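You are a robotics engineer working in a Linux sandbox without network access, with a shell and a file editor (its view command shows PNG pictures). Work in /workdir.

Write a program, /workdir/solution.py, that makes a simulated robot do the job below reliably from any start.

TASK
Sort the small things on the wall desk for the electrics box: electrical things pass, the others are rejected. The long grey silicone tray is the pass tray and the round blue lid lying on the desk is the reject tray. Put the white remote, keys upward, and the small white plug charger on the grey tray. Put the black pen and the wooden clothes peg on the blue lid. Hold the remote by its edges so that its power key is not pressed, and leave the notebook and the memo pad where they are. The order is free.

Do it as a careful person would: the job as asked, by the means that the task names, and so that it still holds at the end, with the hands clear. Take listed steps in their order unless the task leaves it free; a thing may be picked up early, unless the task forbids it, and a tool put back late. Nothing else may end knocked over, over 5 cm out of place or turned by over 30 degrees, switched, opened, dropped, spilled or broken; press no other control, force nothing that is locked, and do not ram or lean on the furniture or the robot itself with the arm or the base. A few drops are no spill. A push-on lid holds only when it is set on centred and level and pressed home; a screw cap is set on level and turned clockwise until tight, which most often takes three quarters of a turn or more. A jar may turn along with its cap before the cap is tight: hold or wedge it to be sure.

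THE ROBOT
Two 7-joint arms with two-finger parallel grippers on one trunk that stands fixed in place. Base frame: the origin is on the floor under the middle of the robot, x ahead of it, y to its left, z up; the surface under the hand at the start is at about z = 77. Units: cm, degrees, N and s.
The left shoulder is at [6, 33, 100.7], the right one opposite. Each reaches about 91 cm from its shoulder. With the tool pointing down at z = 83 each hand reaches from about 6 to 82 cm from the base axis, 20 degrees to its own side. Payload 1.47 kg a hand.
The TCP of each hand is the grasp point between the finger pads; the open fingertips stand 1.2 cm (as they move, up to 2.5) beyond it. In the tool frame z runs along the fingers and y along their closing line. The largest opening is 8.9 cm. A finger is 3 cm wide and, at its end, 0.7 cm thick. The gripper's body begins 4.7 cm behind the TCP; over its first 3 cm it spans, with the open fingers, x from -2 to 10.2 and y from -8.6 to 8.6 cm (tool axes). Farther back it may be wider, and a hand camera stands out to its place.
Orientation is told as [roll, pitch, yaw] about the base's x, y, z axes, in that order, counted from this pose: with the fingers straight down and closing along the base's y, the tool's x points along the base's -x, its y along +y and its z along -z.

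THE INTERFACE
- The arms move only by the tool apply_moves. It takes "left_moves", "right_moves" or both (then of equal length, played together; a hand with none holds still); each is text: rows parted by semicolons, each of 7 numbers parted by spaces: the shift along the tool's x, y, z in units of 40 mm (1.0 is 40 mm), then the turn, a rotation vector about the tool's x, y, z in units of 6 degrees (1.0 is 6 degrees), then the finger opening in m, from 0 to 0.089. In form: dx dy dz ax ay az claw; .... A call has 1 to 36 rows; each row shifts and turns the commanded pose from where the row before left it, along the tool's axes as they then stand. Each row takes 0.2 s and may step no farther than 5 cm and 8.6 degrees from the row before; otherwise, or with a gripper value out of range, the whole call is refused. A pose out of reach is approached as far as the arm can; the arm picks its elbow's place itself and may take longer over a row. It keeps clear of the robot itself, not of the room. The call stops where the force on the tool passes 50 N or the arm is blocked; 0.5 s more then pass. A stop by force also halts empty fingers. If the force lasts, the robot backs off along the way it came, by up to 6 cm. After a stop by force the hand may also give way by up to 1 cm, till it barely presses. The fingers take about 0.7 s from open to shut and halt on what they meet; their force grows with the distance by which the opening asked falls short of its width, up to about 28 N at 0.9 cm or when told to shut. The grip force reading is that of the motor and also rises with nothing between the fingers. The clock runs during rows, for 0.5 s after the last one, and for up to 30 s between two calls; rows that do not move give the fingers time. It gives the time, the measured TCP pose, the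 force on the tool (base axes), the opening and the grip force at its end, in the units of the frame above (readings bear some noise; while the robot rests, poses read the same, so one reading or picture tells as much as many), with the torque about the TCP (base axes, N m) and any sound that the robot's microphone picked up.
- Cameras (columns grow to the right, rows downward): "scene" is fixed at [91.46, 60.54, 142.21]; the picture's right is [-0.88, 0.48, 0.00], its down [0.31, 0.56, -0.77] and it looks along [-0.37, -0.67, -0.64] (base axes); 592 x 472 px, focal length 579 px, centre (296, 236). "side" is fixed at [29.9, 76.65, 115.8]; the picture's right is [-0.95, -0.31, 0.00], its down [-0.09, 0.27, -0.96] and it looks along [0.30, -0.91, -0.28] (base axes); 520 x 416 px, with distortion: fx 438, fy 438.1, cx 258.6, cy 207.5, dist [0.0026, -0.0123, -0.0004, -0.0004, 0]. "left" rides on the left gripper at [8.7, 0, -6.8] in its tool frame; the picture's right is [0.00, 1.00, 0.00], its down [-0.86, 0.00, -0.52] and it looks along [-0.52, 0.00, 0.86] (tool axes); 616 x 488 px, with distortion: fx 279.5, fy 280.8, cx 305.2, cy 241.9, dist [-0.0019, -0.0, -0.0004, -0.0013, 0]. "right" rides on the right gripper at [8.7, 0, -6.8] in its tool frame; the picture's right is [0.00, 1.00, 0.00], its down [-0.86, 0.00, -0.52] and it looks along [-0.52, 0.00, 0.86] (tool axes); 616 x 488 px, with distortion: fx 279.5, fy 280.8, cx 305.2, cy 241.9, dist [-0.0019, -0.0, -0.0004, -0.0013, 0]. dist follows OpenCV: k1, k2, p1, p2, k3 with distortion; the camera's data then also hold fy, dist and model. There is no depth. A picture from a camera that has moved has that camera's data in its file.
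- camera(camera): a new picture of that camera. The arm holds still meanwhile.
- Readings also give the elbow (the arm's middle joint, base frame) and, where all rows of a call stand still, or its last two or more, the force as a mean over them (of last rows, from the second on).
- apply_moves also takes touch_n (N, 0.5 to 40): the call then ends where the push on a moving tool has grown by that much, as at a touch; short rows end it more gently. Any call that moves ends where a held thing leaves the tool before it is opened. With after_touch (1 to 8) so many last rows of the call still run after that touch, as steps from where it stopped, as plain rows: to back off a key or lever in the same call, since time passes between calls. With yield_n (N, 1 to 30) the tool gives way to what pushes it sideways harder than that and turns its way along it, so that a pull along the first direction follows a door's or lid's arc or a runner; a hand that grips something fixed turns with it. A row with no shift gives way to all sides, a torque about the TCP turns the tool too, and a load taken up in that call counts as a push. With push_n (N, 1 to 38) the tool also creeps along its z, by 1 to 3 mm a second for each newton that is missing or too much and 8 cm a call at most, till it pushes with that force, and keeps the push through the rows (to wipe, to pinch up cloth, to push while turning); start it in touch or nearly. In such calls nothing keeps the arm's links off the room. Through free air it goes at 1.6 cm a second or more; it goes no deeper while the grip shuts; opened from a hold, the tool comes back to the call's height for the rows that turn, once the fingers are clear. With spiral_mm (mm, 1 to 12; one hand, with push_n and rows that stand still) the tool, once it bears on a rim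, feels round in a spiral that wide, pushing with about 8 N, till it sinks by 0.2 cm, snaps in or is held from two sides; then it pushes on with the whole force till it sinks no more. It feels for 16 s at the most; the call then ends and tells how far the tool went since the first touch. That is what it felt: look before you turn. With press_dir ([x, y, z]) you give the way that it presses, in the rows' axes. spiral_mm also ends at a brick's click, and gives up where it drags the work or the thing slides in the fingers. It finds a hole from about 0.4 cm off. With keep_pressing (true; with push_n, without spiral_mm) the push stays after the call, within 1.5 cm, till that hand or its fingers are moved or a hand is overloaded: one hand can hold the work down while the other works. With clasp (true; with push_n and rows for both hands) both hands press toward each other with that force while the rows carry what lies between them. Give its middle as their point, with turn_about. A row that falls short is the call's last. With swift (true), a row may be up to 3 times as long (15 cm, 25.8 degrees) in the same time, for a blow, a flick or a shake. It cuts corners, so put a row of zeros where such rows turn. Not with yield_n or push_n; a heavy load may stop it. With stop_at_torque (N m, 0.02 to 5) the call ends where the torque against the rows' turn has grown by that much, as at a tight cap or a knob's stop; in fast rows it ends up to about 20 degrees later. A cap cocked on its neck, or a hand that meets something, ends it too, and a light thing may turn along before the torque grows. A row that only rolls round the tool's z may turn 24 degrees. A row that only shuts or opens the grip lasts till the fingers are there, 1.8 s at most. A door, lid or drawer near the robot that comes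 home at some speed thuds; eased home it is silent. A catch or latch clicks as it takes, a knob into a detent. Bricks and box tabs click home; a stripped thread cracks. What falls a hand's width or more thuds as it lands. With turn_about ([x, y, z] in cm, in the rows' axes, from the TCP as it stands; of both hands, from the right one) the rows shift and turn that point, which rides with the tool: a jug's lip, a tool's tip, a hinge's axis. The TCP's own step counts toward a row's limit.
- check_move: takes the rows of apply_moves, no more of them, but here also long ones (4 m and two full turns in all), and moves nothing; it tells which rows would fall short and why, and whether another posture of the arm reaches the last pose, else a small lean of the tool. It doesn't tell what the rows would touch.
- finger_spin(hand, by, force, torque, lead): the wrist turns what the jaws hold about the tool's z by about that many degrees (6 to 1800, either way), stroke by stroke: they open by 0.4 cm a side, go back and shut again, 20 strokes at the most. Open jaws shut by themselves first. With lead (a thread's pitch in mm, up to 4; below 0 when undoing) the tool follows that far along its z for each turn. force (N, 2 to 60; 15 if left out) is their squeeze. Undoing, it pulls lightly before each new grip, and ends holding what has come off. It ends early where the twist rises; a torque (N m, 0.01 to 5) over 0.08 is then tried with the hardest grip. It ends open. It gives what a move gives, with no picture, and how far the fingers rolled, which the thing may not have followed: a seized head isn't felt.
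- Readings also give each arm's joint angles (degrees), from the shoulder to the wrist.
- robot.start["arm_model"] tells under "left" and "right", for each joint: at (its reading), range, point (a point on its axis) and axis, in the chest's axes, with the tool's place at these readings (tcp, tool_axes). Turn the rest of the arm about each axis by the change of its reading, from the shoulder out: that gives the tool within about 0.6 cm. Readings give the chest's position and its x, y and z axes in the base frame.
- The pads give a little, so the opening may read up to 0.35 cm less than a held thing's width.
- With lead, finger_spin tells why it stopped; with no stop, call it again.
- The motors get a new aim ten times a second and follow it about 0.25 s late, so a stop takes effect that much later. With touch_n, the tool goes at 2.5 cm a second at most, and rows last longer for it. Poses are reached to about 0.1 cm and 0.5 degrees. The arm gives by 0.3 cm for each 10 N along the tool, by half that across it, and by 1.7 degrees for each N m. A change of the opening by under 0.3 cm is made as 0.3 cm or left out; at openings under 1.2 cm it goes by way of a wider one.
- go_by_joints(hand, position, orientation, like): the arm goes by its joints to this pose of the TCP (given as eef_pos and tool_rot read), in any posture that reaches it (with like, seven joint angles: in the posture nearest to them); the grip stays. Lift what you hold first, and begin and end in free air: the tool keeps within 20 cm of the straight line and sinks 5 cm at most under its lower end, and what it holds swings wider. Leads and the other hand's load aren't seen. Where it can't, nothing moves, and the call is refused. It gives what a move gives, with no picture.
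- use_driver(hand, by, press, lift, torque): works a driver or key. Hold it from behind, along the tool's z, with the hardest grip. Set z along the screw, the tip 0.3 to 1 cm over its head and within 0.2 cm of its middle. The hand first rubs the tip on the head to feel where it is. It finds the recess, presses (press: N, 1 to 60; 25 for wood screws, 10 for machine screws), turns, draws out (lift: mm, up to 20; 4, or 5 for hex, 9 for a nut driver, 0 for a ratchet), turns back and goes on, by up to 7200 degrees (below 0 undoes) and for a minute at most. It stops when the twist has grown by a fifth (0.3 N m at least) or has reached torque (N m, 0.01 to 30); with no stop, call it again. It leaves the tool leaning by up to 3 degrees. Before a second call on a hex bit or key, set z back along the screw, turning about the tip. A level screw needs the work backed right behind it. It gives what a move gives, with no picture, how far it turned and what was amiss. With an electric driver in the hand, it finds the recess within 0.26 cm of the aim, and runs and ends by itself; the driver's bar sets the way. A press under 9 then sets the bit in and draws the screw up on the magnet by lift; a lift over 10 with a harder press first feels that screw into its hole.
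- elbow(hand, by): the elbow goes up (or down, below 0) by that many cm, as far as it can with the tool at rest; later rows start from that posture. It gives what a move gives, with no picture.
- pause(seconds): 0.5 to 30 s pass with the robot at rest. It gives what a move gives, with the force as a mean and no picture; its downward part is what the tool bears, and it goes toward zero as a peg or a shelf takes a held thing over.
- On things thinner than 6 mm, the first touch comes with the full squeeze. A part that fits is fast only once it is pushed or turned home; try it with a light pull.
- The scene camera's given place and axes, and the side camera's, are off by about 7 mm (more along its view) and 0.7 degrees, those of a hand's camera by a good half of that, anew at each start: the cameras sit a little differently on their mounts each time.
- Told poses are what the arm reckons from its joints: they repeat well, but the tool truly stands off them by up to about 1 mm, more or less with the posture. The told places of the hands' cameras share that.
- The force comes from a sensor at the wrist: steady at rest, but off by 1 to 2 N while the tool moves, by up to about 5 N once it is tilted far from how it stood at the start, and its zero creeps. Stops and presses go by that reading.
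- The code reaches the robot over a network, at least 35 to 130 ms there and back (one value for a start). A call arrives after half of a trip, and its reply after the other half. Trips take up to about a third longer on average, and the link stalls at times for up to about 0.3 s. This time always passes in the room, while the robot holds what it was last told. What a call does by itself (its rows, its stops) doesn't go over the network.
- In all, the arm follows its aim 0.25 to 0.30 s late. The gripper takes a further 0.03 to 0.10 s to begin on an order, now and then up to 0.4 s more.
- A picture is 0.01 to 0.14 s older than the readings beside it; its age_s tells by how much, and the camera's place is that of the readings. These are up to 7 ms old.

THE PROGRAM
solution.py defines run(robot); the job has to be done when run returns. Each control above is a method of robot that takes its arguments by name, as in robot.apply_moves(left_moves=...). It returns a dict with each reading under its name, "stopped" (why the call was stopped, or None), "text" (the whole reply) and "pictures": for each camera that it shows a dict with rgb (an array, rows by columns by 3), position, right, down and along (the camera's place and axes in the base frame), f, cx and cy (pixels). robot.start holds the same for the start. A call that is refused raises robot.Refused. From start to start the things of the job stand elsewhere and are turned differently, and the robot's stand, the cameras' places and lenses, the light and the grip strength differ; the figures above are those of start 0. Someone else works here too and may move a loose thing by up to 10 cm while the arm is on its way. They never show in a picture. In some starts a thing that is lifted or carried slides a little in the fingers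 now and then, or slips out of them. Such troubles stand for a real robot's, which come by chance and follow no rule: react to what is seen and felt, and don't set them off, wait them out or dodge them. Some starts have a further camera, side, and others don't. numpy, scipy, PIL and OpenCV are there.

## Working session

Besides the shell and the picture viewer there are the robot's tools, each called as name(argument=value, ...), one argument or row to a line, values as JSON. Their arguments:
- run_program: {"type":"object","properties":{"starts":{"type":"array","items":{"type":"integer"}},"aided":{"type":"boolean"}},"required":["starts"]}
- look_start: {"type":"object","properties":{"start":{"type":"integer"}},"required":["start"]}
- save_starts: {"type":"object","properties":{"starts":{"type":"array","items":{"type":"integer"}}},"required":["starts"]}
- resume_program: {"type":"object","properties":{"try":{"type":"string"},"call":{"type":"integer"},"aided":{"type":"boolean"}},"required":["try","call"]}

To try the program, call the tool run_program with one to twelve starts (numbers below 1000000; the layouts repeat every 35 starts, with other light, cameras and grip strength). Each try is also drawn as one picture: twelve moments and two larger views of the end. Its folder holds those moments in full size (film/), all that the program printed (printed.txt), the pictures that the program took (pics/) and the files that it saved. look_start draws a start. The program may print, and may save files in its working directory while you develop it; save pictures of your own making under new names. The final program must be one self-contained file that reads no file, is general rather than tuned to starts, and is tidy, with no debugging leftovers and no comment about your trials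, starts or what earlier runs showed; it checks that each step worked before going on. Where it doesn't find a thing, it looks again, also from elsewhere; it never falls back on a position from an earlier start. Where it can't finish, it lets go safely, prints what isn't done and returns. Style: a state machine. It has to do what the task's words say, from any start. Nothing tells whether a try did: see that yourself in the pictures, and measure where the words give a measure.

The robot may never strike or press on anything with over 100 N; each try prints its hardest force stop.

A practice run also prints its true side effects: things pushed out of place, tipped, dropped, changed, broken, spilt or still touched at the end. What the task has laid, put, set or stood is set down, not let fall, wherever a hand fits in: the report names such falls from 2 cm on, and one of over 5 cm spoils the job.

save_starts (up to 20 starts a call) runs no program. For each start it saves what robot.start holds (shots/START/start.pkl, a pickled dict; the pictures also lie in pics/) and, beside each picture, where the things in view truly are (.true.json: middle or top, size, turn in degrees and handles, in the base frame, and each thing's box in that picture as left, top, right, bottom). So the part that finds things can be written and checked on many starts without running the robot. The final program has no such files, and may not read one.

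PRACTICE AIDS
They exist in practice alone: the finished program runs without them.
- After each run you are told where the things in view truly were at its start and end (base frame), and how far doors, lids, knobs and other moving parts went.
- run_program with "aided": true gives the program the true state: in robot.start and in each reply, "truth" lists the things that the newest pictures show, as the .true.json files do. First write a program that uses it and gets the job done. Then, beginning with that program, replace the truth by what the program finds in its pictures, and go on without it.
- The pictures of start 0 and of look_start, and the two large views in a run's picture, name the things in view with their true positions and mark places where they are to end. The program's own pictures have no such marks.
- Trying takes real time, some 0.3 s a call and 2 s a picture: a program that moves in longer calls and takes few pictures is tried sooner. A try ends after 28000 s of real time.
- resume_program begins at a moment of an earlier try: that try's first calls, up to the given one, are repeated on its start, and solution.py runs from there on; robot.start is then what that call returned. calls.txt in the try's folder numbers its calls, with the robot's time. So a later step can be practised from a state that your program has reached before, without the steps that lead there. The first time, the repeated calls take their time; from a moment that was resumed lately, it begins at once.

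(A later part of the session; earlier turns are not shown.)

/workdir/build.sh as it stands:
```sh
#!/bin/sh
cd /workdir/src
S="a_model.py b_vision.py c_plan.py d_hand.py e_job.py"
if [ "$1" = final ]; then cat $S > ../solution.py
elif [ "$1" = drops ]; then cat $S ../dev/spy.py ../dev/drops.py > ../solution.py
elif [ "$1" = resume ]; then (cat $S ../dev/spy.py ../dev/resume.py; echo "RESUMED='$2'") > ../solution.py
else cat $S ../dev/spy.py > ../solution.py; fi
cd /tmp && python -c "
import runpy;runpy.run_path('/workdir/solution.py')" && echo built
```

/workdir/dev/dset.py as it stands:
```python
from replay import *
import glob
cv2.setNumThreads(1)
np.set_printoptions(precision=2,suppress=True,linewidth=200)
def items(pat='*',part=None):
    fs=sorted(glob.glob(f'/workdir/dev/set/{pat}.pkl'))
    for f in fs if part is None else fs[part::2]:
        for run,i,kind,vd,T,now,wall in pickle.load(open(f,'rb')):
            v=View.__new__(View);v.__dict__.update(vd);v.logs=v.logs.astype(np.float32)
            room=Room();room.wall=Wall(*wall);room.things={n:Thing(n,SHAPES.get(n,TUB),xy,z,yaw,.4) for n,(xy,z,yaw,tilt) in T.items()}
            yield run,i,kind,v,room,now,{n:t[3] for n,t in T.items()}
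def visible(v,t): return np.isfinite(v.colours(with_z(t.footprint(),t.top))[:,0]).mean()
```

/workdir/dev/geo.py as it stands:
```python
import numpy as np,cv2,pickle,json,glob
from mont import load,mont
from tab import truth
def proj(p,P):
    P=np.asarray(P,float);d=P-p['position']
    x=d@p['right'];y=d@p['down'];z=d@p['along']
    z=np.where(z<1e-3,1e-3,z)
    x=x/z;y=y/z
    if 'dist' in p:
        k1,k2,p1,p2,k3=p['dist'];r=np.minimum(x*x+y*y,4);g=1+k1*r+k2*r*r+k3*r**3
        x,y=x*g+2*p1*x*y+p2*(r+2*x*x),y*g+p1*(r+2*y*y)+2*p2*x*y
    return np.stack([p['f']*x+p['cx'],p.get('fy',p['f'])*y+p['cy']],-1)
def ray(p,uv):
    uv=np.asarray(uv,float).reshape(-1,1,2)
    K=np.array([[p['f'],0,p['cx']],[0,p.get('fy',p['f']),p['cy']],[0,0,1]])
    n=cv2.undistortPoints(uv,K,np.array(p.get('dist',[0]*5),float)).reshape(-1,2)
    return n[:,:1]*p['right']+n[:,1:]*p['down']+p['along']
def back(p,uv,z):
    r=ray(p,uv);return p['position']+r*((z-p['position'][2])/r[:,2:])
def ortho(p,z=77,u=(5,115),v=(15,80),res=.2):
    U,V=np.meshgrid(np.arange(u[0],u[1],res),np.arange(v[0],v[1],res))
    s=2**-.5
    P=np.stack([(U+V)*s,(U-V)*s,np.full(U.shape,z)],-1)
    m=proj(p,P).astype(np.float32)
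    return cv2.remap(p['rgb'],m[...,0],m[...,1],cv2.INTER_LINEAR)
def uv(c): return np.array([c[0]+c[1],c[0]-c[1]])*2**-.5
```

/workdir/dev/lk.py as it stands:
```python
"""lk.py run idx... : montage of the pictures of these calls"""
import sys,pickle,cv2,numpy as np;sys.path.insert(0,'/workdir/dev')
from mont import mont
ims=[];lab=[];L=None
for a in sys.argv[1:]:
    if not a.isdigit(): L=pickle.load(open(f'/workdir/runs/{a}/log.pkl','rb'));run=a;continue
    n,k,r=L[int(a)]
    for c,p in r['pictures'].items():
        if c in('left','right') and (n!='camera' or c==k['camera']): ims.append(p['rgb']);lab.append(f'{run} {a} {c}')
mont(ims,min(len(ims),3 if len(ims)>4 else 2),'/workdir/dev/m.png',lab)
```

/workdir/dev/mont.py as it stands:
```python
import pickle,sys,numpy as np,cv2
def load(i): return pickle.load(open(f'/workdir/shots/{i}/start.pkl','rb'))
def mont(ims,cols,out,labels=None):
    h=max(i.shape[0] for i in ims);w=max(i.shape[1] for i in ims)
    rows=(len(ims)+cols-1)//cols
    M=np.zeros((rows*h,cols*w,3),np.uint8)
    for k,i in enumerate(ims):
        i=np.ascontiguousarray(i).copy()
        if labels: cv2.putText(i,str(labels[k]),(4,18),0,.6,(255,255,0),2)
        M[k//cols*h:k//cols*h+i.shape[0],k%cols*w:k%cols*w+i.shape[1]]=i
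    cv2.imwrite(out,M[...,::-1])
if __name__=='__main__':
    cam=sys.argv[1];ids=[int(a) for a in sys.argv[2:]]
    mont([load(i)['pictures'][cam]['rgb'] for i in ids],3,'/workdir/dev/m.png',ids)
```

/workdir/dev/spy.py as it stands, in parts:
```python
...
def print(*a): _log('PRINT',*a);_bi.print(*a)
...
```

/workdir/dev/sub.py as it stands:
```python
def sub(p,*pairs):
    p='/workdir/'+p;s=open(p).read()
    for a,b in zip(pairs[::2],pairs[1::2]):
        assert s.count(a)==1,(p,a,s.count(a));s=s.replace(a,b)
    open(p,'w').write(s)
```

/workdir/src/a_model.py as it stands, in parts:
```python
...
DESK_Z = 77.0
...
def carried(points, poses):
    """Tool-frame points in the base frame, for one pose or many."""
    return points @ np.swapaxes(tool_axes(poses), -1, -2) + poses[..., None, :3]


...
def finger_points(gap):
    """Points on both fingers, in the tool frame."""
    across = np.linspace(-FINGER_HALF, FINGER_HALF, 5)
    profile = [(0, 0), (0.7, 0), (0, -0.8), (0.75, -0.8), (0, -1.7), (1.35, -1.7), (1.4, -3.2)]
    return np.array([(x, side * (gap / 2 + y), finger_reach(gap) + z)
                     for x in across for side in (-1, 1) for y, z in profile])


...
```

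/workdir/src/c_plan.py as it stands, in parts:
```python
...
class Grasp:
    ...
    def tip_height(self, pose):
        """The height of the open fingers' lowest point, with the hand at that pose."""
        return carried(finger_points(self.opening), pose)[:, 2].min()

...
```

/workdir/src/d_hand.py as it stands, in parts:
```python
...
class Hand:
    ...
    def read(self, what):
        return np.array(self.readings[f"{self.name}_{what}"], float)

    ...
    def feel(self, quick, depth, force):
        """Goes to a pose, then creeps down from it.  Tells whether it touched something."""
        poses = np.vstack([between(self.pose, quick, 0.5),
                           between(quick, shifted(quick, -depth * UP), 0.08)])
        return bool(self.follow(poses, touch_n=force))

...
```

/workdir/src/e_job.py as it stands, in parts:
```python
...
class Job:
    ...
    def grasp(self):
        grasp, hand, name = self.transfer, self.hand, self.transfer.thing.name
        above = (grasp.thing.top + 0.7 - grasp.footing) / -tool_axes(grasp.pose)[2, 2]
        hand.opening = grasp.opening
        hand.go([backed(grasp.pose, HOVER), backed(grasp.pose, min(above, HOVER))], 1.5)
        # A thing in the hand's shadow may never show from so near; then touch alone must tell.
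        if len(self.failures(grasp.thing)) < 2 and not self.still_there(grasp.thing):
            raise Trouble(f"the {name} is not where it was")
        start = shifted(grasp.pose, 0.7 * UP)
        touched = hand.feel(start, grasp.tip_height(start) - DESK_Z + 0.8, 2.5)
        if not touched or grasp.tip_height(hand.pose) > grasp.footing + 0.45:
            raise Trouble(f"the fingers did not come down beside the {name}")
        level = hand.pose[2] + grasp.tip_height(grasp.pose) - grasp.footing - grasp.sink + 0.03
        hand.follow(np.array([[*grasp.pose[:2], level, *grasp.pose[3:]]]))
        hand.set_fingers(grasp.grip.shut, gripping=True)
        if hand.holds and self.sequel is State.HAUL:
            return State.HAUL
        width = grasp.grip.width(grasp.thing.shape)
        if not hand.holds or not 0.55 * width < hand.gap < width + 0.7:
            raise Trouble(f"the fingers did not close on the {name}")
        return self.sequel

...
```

```bash
cd /workdir; n=$(grep -n "plan charger" runs/027_start116/dbg.txt | head -1 | cut -d: -f1); sed -n "$((n-14)),$((n+62))p" runs/027_start116/dbg.txt | cut -c1-215
```

```text
   . 49 107.0 right 1 [55.28, 18.51, 80.82] [0.2, 5.0, -135.1] F [0.3, -0.2, 0.1] gap 6.79 q [57, 58, -19, 58, 18, 61, -6] e [23, -11, 112] 
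   . 50 108.8 right 4 [55.3, 18.56, 80.87] [0.2, 5.1, -135.1] F [0.5, -0.2, 0.3] gap 4.8 q [57, 58, -19, 58, 18, 61, -6] e [23, -11, 112] 
CARRY
   . 51 110.2 right 4 [55.38, 18.58, 83.74] [0.2, 5.0, -135.1] F [0.2, 0.0, -1.1] gap 4.8 q [56, 56, -19, 57, 18, 64, -6] e [22, -11, 113] 
   . 52 115.6 right 24 [38.39, -2.07, 83.74] [0.1, 5.1, -51.8] F [0.2, -0.4, -0.8] gap 4.8 q [48, 7, -6, 132, 9, 41, -93] e [12, -27, 129] 
  look 53 right  | sought | cpu 0.2
PLACE
   . 54 116.9 right 2 [38.51, -2.14, 83.78] [0.1, 5.1, -51.8] F [0.0, -0.4, -0.9] gap 4.8 q [47, 7, -6, 132, 9, 41, -93] e [12, -27, 129] 
   . 55 121.7 right 36 [38.49, -2.05, 80.26] [0.0, 5.1, -51.5] F [0.1, -0.4, 0.1] gap 4.8 q [47, 12, -5, 133, 10, 36, -95] e [14, -25, 128] STOP stopped in row 21 (right hand): the force on the tool changed by as mu
   . 56 123.5 right 4 [38.5, -2.05, 80.27] [0.0, 5.1, -51.6] F [0.3, -0.4, 0.4] gap 6.84 q [47, 12, -5, 133, 10, 36, -95] e [14, -25, 128] 
   . 57 125.1 right 5 [38.8, -2.53, 86.26] [0.0, 5.1, -51.6] F [0.3, 0.0, 0.0] gap 6.84 q [46, 4, -5, 131, 8, 45, -93] e [11, -28, 130] 
  look 58 right memo=(0.0 -0.7 -0) remote(0.2 -0.1 -0) | sought | cpu 0.3
SURVEY
CHOOSE
  plan charger CARRY left [84.4, 44.6, 79.9, 2.1, 25.0, 0.0] open 6.0 w 3.6 foot 77.0 cost 2.5 spot [45.8, -11.4, 77.6, 578.3] cpu 0.6
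APPROACH
   . 59 130.5 right 20 [28.09, -30.98, 105.78] [0.1, -0.1, -179.6] F [0.1, 0.0, -0.1] gap 8.88 q [9, -52, -2, 142, -2, 90, 8] e [-13, -36, 123] 
   . 60 135.7 left 22 [81.87, 44.51, 85.36] [-0.2, 24.8, -178.0] F [-0.3, 0.0, 0.1] gap 6.0 q [7, 54, -26, 68, 35, 40, -25] e [33, 32, 114] 
  look 61 left charger MOVED(5.6)(-0.1 -0.2 -1) | sought | cpu 0.3
  plan charger CARRY left [79.0, 44.8, 79.8, 5.6, 15.0, 0.0] open 4.7 w 3.6 foot 77.0 cost 1.4 spot [45.8, -11.4, 77.6, 398.3] cpu 0.2
CHOOSE
  plan charger CARRY left [79.0, 44.8, 79.8, 5.6, 15.0, 0.0] open 4.7 w 3.6 foot 77.0 cost 1.4 spot [45.8, -11.4, 77.6, 398.3] cpu 0.2
APPROACH
   . 62 138.2 left 5 [77.44, 44.62, 85.65] [0.1, 15.3, -174.5] F [-0.3, 0.0, 0.1] gap 4.68 q [10, 51, -31, 71, 32, 51, -20] e [32, 31, 116] 
  look 63 left charger(-0.1 -0.2 -3) | sought | cpu 0.2
  plan charger CARRY left [79.0, 44.8, 79.8, 4.3, 15.0, 0.0] open 4.7 w 3.6 foot 77.0 cost 1.4 spot [45.8, -11.4, 77.6, 398.3] cpu 0.3
GRASP
   . 64 140.1 left 4 [78.27, 44.77, 82.82] [0.1, 15.0, -175.4] F [-0.3, 0.2, 0.2] gap 4.68 q [8, 55, -29, 68, 32, 49, -21] e [33, 32, 114] 
  look 65 left charger(-0.1 -0.2 1) | sought | cpu 0.1
   . 66 143.3 left 27 [79.06, 44.79, 80.15] [0.0, 15.0, -175.9] F [-0.1, 0.1, 0.6] gap 4.68 q [7, 59, -28, 65, 33, 48, -21] e [34, 32, 112] STOP stopped in row 12 (left hand): the force on the tool changed by as muc
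PRINT Trouble in GRASP: the fingers did not come down beside the charger
RECOVER
   . 67 144.9 left 5 [77.5, 44.66, 85.95] [0.0, 15.0, -175.8] F [-0.4, 0.1, 0.0] gap 4.68 q [9, 50, -30, 70, 30, 51, -20] e [32, 31, 116] 
  look 68 left charger(-0.1 -0.1 2) | sought | cpu 0.2
SURVEY
CHOOSE
  plan charger CARRY left [79.0, 44.8, 79.8, 9.1, 15.0, 0.0] open 4.7 w 3.6 foot 77.0 cost 7.4 spot [45.8, -11.4, 77.6, 398.3] cpu 0.4
APPROACH
   . 69 146.9 left 4 [77.47, 44.52, 85.65] [0.1, 15.1, -170.8] F [-0.2, 0.0, -0.2] gap 4.68 q [10, 51, -31, 71, 30, 50, -15] e [32, 31, 116] 
  look 70 left charger(-0.1 -0.2 -2) | sought | cpu 0.2
  plan charger CARRY left [79.1, 44.7, 79.8, 4.8, 15.0, 0.0] open 4.7 w 3.6 foot 77.0 cost 7.4 spot [45.8, -11.4, 77.6, 398.3] cpu 0.4
GRASP
   . 71 149.2 left 5 [78.23, 44.65, 82.87] [-0.3, 14.8, -175.0] F [-0.4, -0.1, 0.0] gap 4.68 q [8, 54, -28, 68, 30, 49, -19] e [33, 32, 114] 
  look 72 left charger(-0.1 -0.2 1) | sought | cpu 0.1
   . 73 152.4 left 27 [79.11, 44.74, 80.16] [0.0, 15.1, -175.5] F [-0.4, 0.2, 0.4] gap 4.68 q [6, 58, -26, 65, 31, 48, -20] e [34, 32, 112] STOP stopped in row 12 (left hand): the force on the tool changed by as muc
PRINT Trouble in GRASP: the fingers did not come down beside the charger
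RECOVER
   . 74 154.0 left 5 [77.45, 44.61, 85.93] [0.0, 15.1, -175.4] F [-0.1, 0.1, 0.0] gap 4.68 q [8, 50, -28, 71, 29, 50, -20] e [32, 32, 116] 
  look 75 left charger(-0.1 -0.2 -2) | sought | cpu 0.1
SURVEY
CHOOSE
  plan charger CARRY left [78.8, 44.7, 80.0, 4.8, 30.0, 0.0] open 6.0 w 3.6 foot 77.0 cost 9.0 spot [45.8, -11.4, 77.6, 578.3] cpu 0.3
APPROACH
   . 76 156.1 left 5 [75.89, 44.5, 85.15] [0.3, 30.1, -175.2] F [-0.4, 0.2, 0.0] gap 6.0 q [10, 40, -22, 94, 39, 21, -32] e [28, 31, 120] 
  look 77 left charger(0.2 -0.2 -1) | sought | cpu 0.2
  plan charger CARRY left [79.0, 44.8, 80.0, 6.4, 30.0, 0.0] open 6.0 w 3.6 foot 77.0 cost 7.5 spot [45.8, -11.4, 77.6, 578.3] cpu 0.3
GRASP
   . 78 158.2 left 4 [77.23, 44.57, 83.04] [0.0, 29.7, -173.4] F [-0.1, 0.3, 0.1] gap 6.0 q [10, 45, -22, 90, 39, 21, -29] e [30, 31, 118] 
   . 79 161.9 left 31 [79.04, 44.89, 80.1] [-0.2, 30.3, -173.9] F [-0.2, 0.0, 0.3] gap 6.0 q [7, 51, -19, 84, 39, 20, -30] e [32, 32, 115] STOP stopped in row 16 (left hand): the force on the tool changed by as much
PRINT Trouble in GRASP: the fingers did not come down beside the charger
RECOVER
   . 80 163.5 left 5 [76.04, 44.48, 85.33] [-0.1, 30.3, -173.9] F [-0.3, 0.2, 0.0] gap 6.0 q [10, 40, -22, 94, 37, 21, -29] e [28, 31, 120] 
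  look 81 left charger(0.1 -0.2 -1) | sought | cpu 0.2
SURVEY
CHOOSE
  plan charger CARRY left [79.0, 44.8, 80.0, 6.4, 30.0, 0.0] open 6.0 w 3.6 foot 77.0 cost 13.5 spot [45.8, -11.4, 77.6, 578.3] cpu 0.5
APPROACH
   . 82 165.9 left 4 [76.08, 44.49, 85.13] [-0.1, 29.7, -173.8] F [0.0, 0.1, 0.4] gap 6.0 q [10, 40, -22, 94, 37, 22, -28] e [29, 31, 120] 
  look 83 left charger(0.1 -0.1 -0) | sought | cpu 0.2
  plan charger CARRY left [79.0, 44.8, 80.0, 6.6, 30.0, 0.0] open 6.0 w 3.6 foot 77.0 cost 13.5 spot [45.8, -11.4, 77.6, 578.3] cpu 0.5
GRASP
   . 84 168.1 left 4 [77.22, 44.58, 83.02] [0.2, 30.1, -173.2] F [-0.2, 0.2, 0.0] gap 6.0 q [9, 44, -20, 91, 38, 20, -29] e [30, 31, 118] 
   . 85 171.7 left 30 [78.98, 44.78, 80.08] [0.2, 30.1, -173.2] F [-0.2, 0.0, 0.2] gap 6.0 q [6, 50, -19, 85, 38, 20, -28] e [32, 32, 116] STOP stopped in row 15 (left hand): the force on the tool changed by as much
PRINT Trouble in GRASP: the fingers did not come down beside the charger
RECOVER
   . 86 173.2 left 5 [75.94, 44.4, 85.26] [-0.1, 29.9, -173.3] F [-0.3, 0.1, 0.0] gap 6.0 q [10, 40, -22, 94, 36, 21, -27] e [29, 31, 120] 
  look 87 left charger(0.1 -0.2 -0) | sought | cpu 0.3
```

View /workdir/runs/027_start116/film.png

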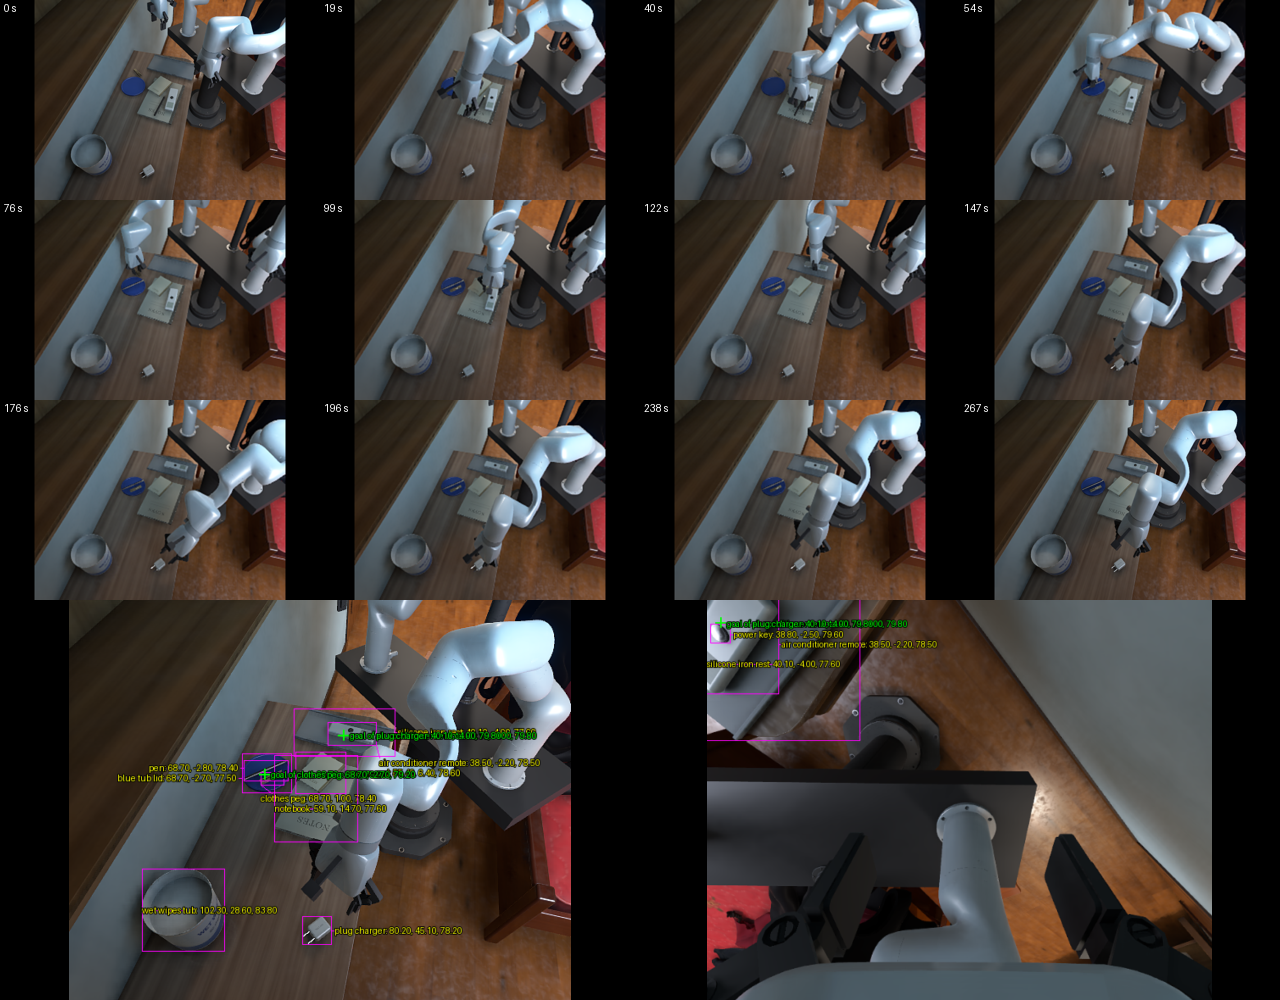

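```bash
cd /workdir; grep -E "look" runs/027_start116/dbg.txt | cut -c1-200 | head -14; grep -A3 "^GRASP" runs/027_start116/dbg.txt | grep STOP | cut -c1-150; cd dev; python lk.py 027_start116 61 63 65 77
```

```text
  look 5 left lid(0.5 -0.0 0) tray(0.4 -0.1 -1) notebook(-0.1 -0.3 0) memo(0.0 -0.7 -0) remote(-0.3 -0.2 -0) pen(-0.1 0.8 0) peg(0.6 0.1 1) | sought charger | cpu 1.3
  look 7 left lid=(0.5 -0.0 0) notebook=(-0.1 -0.3 0) remote=(-0.3 -0.2 -0) charger(-0.0 -0.1 0) pen(0.1 0.3 0) | sought | cpu 0.3
  look 13 left pen(-0.0 0.2 -0) | sought | cpu 0.2
  look 15 left pen(0.4 0.3 -2) | sought | cpu 0.1
  look 21 left lid=(0.5 -0.0 0) | sought | cpu 0.1
  look 26 left lid(0.2 -0.1 0) pen(-0.0 0.5 -0) | sought | cpu 0.2
  look 30 right pen=(-0.0 0.5 -0) peg(-0.1 0.0 0) | sought | cpu 0.2
  look 32 right peg(-0.2 0.0 -0) | sought | cpu 0.1
  look 38 right lid(-0.0 0.1 0) pen=(-0.0 0.5 -0) | sought | cpu 0.1
  look 43 right lid(0.0 0.1 0) pen=(-0.0 0.5 -0) peg(-0.1 -0.2 -0) | sought | cpu 0.4
  look 45 right memo=(0.0 -0.7 -0) remote(0.1 0.1 -0) | sought | cpu 0.3
  look 47 right remote(0.2 0.2 -1) | sought | cpu 0.2
  look 53 right  | sought | cpu 0.2
  look 58 right memo=(0.0 -0.7 -0) remote(0.2 -0.1 -0) | sought | cpu 0.3
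   . 16 39.7 left 36 [63.53, 18.06, 81.57] [-5.3, 15.2, -146.6] F [-0.2, 0.4, 0.4] gap 2.76 q [34, 32, -18, 103, -9, 41, 60] e [23, 23, 123] STOP stop
   . 33 75.7 right 24 [61.61, -11.9, 79.65] [0.0, 5.0, -82.7] F [0.1, -0.2, 0.1] gap 3.29 q [30, 36, -13, 98, 17, 48, -89] e [25, -23, 122] STOP stopp
   . 48 106.2 right 36 [55.38, 18.46, 80.32] [0.1, 5.0, -135.1] F [0.2, 0.0, 0.8] gap 6.79 q [57, 59, -19, 58, 18, 61, -6] e [23, -11, 112] STOP stopp
   . 66 143.3 left 27 [79.06, 44.79, 80.15] [0.0, 15.0, -175.9] F [-0.1, 0.1, 0.6] gap 4.68 q [7, 59, -28, 65, 33, 48, -21] e [34, 32, 112] STOP stopp
   . 73 152.4 left 27 [79.11, 44.74, 80.16] [0.0, 15.1, -175.5] F [-0.4, 0.2, 0.4] gap 4.68 q [6, 58, -26, 65, 31, 48, -20] e [34, 32, 112] STOP stopp
   . 79 161.9 left 31 [79.04, 44.89, 80.1] [-0.2, 30.3, -173.9] F [-0.2, 0.0, 0.3] gap 6.0 q [7, 51, -19, 84, 39, 20, -30] e [32, 32, 115] STOP stoppe
   . 85 171.7 left 30 [78.98, 44.78, 80.08] [0.2, 30.1, -173.2] F [-0.2, 0.0, 0.2] gap 6.0 q [6, 50, -19, 85, 38, 20, -28] e [32, 32, 116] STOP stoppe
   . 91 181.7 left 29 [79.01, 44.96, 80.4] [6.9, 44.9, -168.2] F [-0.3, -0.2, 0.5] gap 4.68 q [-16, 50, 16, 90, 59, -7, -63] e [31, 39, 116] STOP stop
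   . 97 191.5 left 29 [79.08, 44.52, 80.63] [-13.9, 44.1, 174.7] F [-0.3, 0.1, 0.1] gap 6.0 q [1, 50, -3, 92, 49, -10, -51] e [32, 33, 116] STOP stopp
   . 103 201.2 left 27 [79.01, 44.68, 80.12] [0.1, 15.0, -174.4] F [-0.7, -0.1, 0.4] gap 4.68 q [10, 60, -34, 65, 39, 50, -22] e [34, 31, 111] STOP st
   . 109 211.1 left 29 [79.12, 44.86, 80.47] [7.2, 44.8, -167.6] F [-0.2, -0.1, 0.3] gap 4.68 q [0, 50, -6, 85, 87, 4, -77] e [32, 33, 116] STOP stopp
   . 115 221.1 left 31 [79.06, 44.72, 80.1] [-0.3, 29.9, -174.0] F [-0.5, 0.1, 0.4] gap 6.0 q [12, 52, -26, 83, 48, 23, -34] e [32, 30, 115] STOP stop
```

View /workdir/dev/m.png

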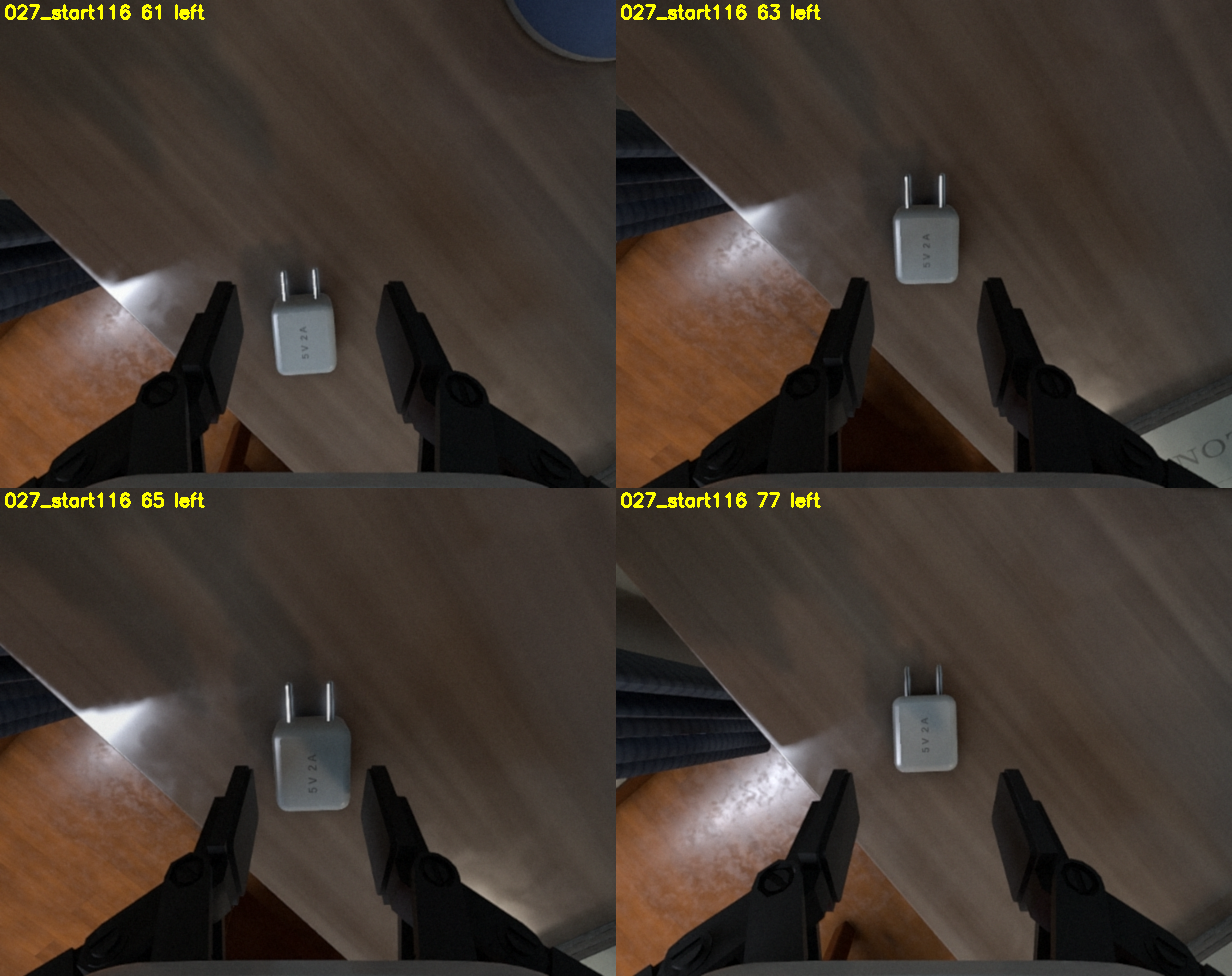

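```bash
cd /workdir; sed -n 8,40p runs/027_start116/dbg.txt | sed -E 's/ e \[[^]]*\]//' | cut -c1-190; cat > dev/c4.py <<'E'
from sim import *
import re,glob,ast,pickle
for f in sorted(glob.glob('/workdir/runs/02[5-7]*/dbg.txt')):
    L=open(f).read().split('\n');plan=None;o={'left':[],'right':[]}
    for i,l in enumerate(L):
        if l.startswith('  plan'): plan=l
        if l=='GRASP':
            s=[x for x in L[i+1:i+4] if 'STOP' in x]
            if not s: continue
            m=re.search(r'plan (\w+) (\w+ )?(left|right) (\[.*?\]) open (\S+) w (\S+) foot (\S+)',plan)
            p=np.array(ast.literal_eval(m[4]));a=re.findall(r'\[[^]]*\]',s[0]);p[:3]=ast.literal_eval(a[0])
            o[m[3]].append('%s%.2f'%(m[1][:3],carried(finger_points(float(m[5])),p)[:,2].min()-float(m[7])))
    print(f.split('/')[3],'L',*o['left'][:7],'R',*o['right'][:4])
E
cd dev; python c4.py
```

```text
   . 6 19.3 left 14 [77.19, 27.99, 103.58] [0.0, 20.0, 179.8] F [0.0, 0.1, 0.0] gap 8.88 q [33, 42, -49, 64, 35, 66, -11] 
  look 7 left lid=(0.5 -0.0 0) notebook=(-0.1 -0.3 0) remote=(-0.3 -0.2 -0) charger(-0.0 -0.1 0) pen(0.1 0.3 0) | sought | cpu 0.3
CHOOSE
  plan pen CARRY left [63.5, 17.9, 81.3, 35.1, 15.0, 5.0] open 2.8 w 1.0 foot 78.2 cost 2.3 spot [69.1, -3.1, 77.9, 0.0] cpu 0.7
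APPROACH
   . 8 24.0 left 12 [62.58, 16.66, 87.0] [-5.1, 15.2, -146.0] F [0.1, 0.5, 0.0] gap 2.81 q [72, 46, -64, 100, 32, 54, 35] 
   . 9 27.8 left 13 [49.56, 12.63, 100.8] [0.1, -0.1, 154.7] F [-0.3, -0.2, 0.0] gap 8.88 q [98, 3, -74, 109, 3, 70, -3] 
   . 10 28.7 left elbow [49.56, 12.63, 100.8] [0.1, -0.1, 154.8] F [0.0, -0.3, 0.0] gap 8.88 q [98, 3, -74, 109, 4, 70, -3] left hand out of reach, approached as far as the arm can: row 1 
   . 11 31.0 left go_by_joints [49.56, 12.65, 100.83] [0.3, -0.2, 154.9] F [-0.1, 0.0, 0.0] gap 8.88 q [35, 1, -10, 109, 0, 70, 0] 
   . 12 34.6 left 13 [62.56, 16.65, 86.95] [-5.2, 15.2, -146.5] F [0.2, 0.1, 0.1] gap 2.76 q [37, 26, -18, 102, -10, 48, 61] 
  look 13 left pen(-0.0 0.2 -0) | sought | cpu 0.2
  plan pen CARRY left [63.5, 18.1, 81.3, 35.0, 15.0, 5.0] open 2.8 w 1.0 foot 78.2 cost 0.9 spot [69.1, -3.1, 77.9, 0.0] cpu 0.5
GRASP
   . 14 36.9 left 5 [63.14, 17.61, 83.01] [-5.0, 14.8, -146.0] F [0.0, 0.2, -0.1] gap 2.76 q [35, 30, -18, 103, -9, 43, 61] 
  look 15 left pen(0.4 0.3 -2) | sought | cpu 0.1
   . 16 39.7 left 36 [63.53, 18.06, 81.57] [-5.3, 15.2, -146.6] F [-0.2, 0.4, 0.4] gap 2.76 q [34, 32, -18, 103, -9, 41, 60] STOP stopped in row 11 (left hand): the force on the tool changed
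   . 17 40.5 left 1 [63.41, 18.15, 81.58] [-5.0, 14.8, -146.5] F [0.2, 0.1, 0.2] gap 2.76 q [34, 32, -18, 103, -9, 41, 60] 
   . 18 42.3 left 4 [63.44, 18.12, 81.7] [-5.0, 14.8, -146.5] F [0.5, 0.2, 1.3] gap 0.96 q [34, 32, -18, 103, -9, 42, 60] 
CARRY
   . 19 43.5 left 3 [63.43, 18.14, 83.3] [-5.0, 14.8, -146.5] F [0.1, 0.3, -0.2] gap 0.96 q [34, 30, -18, 103, -9, 44, 59] 
   . 20 47.7 left 18 [69.29, -3.32, 83.29] [-5.3, 14.7, 178.7] F [0.2, -0.2, -0.3] gap 0.96 q [36, 55, -5, 60, -10, 56, 38] 
  look 21 left lid=(0.5 -0.0 0) | sought | cpu 0.1
PLACE
   . 22 48.9 left 2 [69.14, -3.3, 83.28] [-5.1, 15.1, 178.8] F [-0.2, 0.0, -0.4] gap 0.96 q [36, 54, -6, 62, -10, 54, 38] 
   . 23 52.5 left 36 [69.25, -3.28, 81.54] [-5.3, 14.8, 178.7] F [-0.3, -0.3, 0.9] gap 0.96 q [36, 56, -6, 61, -10, 54, 38] STOP stopped in row 15 (left hand): the force on the tool changed 
   . 24 54.1 left 4 [69.25, -3.27, 81.61] [-5.3, 14.8, 178.8] F [0.1, -0.1, 0.2] gap 2.76 q [36, 56, -6, 61, -10, 54, 38] 
   . 25 55.7 left 5 [67.75, -3.77, 87.07] [-5.3, 14.8, 178.8] F [0.2, 0.0, 0.2] gap 2.76 q [37, 49, -6, 64, -10, 58, 38] 
  look 26 left lid(0.2 -0.1 0) pen(-0.0 0.5 -0) | sought | cpu 0.2
SURVEY
CHOOSE
  plan peg CARRY right [61.9, -12.6, 79.7, 97.8, 5.0, 0.0] open 3.2 w 1.4 foot 77.0 cost 1.6 spot [68.8, 0.5, 77.9, 180.0] cpu 1.2
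APPROACH
   . 27 63.2 left 24 [28.07, 41.11, 105.54] [0.0, 0.1, 179.8] F [-0.1, 0.1, 0.2] gap 8.88 q [16, -54, -21, 141, -17, 92, 2] 
025_start80 L rem-0.03 cha-0.03 cha-0.05 pen-0.85 pen-1.12 R pen-0.01 pen0.02 peg-0.03 rem0.03
025_start81 L pen-0.07 pen-0.14 rem-0.05 cha-0.13 cha-0.09 cha-0.11 R pen0.03 peg0.04 peg0.03 rem0.04
025_start82 L cha-0.06 rem-0.61 rem-0.05 R pen-0.05 peg0.01 peg0.05 cha-0.02
025_start83 L rem0.01 rem-0.79 rem-0.04 cha-0.06 cha-0.04 R pen0.04 pen0.04 peg0.01 peg0.00
025_start84 L rem0.04 rem0.02 cha0.05 cha0.02 cha0.08 cha0.03 R pen-0.01 pen0.04 pen0.01 peg-0.01
026_start105 L rem0.02 cha-0.05 R pen0.02 peg0.01
026_start106 L rem0.01 cha0.00 cha0.01 R pen-0.14 peg-0.10
026_start107 L rem0.00 cha0.01 R pen-0.05 peg-0.02
026_start108 L rem0.07 cha0.10 R pen-0.01 peg-0.01
026_start109 L rem0.01 rem0.03 rem0.05 cha0.03 cha-0.14 R pen-0.06 peg-0.08 rem-0.02
026_start85 L rem0.09 cha0.01 R pen0.02 peg0.04
026_start86 L rem0.00 cha-0.02 cha0.01 R pen0.02 peg-0.01
026_start87 L peg-0.05 rem-0.01 cha-0.05 R pen0.01
026_start88 L pen-0.00 rem0.03 cha0.02 R peg0.03
026_start89 L rem0.05 cha0.02 R pen-0.09 peg-0.08
027_start110 L rem0.08 cha0.07 cha0.05 R pen0.03 peg0.00
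027_start111 L pen0.04 peg0.04 rem0.06 cha0.10 cha0.04 R
027_start112 L rem0.04 cha0.08 R pen0.01 peg0.01
027_start113 L rem0.02 cha0.01 cha-0.02 R pen-0.03 peg0.01
027_start114 L pen-0.01 rem-0.03 cha-0.04 R peg0.03
027_start115 L rem0.05 cha0.06 R pen-0.00 peg-0.04
027_start116 L pen0.42 cha0.54 cha0.55 cha0.55 cha0.53 cha0.45 cha0.49 R peg0.07 rem0.10
027_start117 L rem0.04 cha-0.00 R pen-0.11 peg-0.04
027_start118 L rem0.03 cha0.02 cha0.03 R pen0.11 peg0.04
027_start119 L rem0.11 cha0.13 cha0.07 R pen-0.08 peg-0.06
```

```bash
cd /workdir; python - <<'E'
import sys; sys.path.insert(0,'dev')
from sub import sub
sub('src/e_job.py',"""        touched = hand.feel(start, grasp.tip_height(start) - DESK_Z + 0.8, 2.5)
        if not touched or grasp.tip_height(hand.pose) > grasp.footing + 0.45:
""","""        touched = hand.feel(start, grasp.tip_height(start) - DESK_Z + 1.3, 2.5)
        waist = (grasp.footing + grasp.thing.top) / 2
        if not touched or grasp.tip_height(hand.pose) > waist + 0.25:
""")
E
sh build.sh; cd dev; sed -i 's#runs/02\[5-7\]\*#runs/0[012]*#' c4.py; python c4.py 2>&1 | grep -E "[a-z]0\.[2-9]|[a-z][1-9]\.|-0\.[2-5]" | cut -c1-150
```

```text
built
  File "/workdir/dev/c4.py", line 11, in <module>
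```

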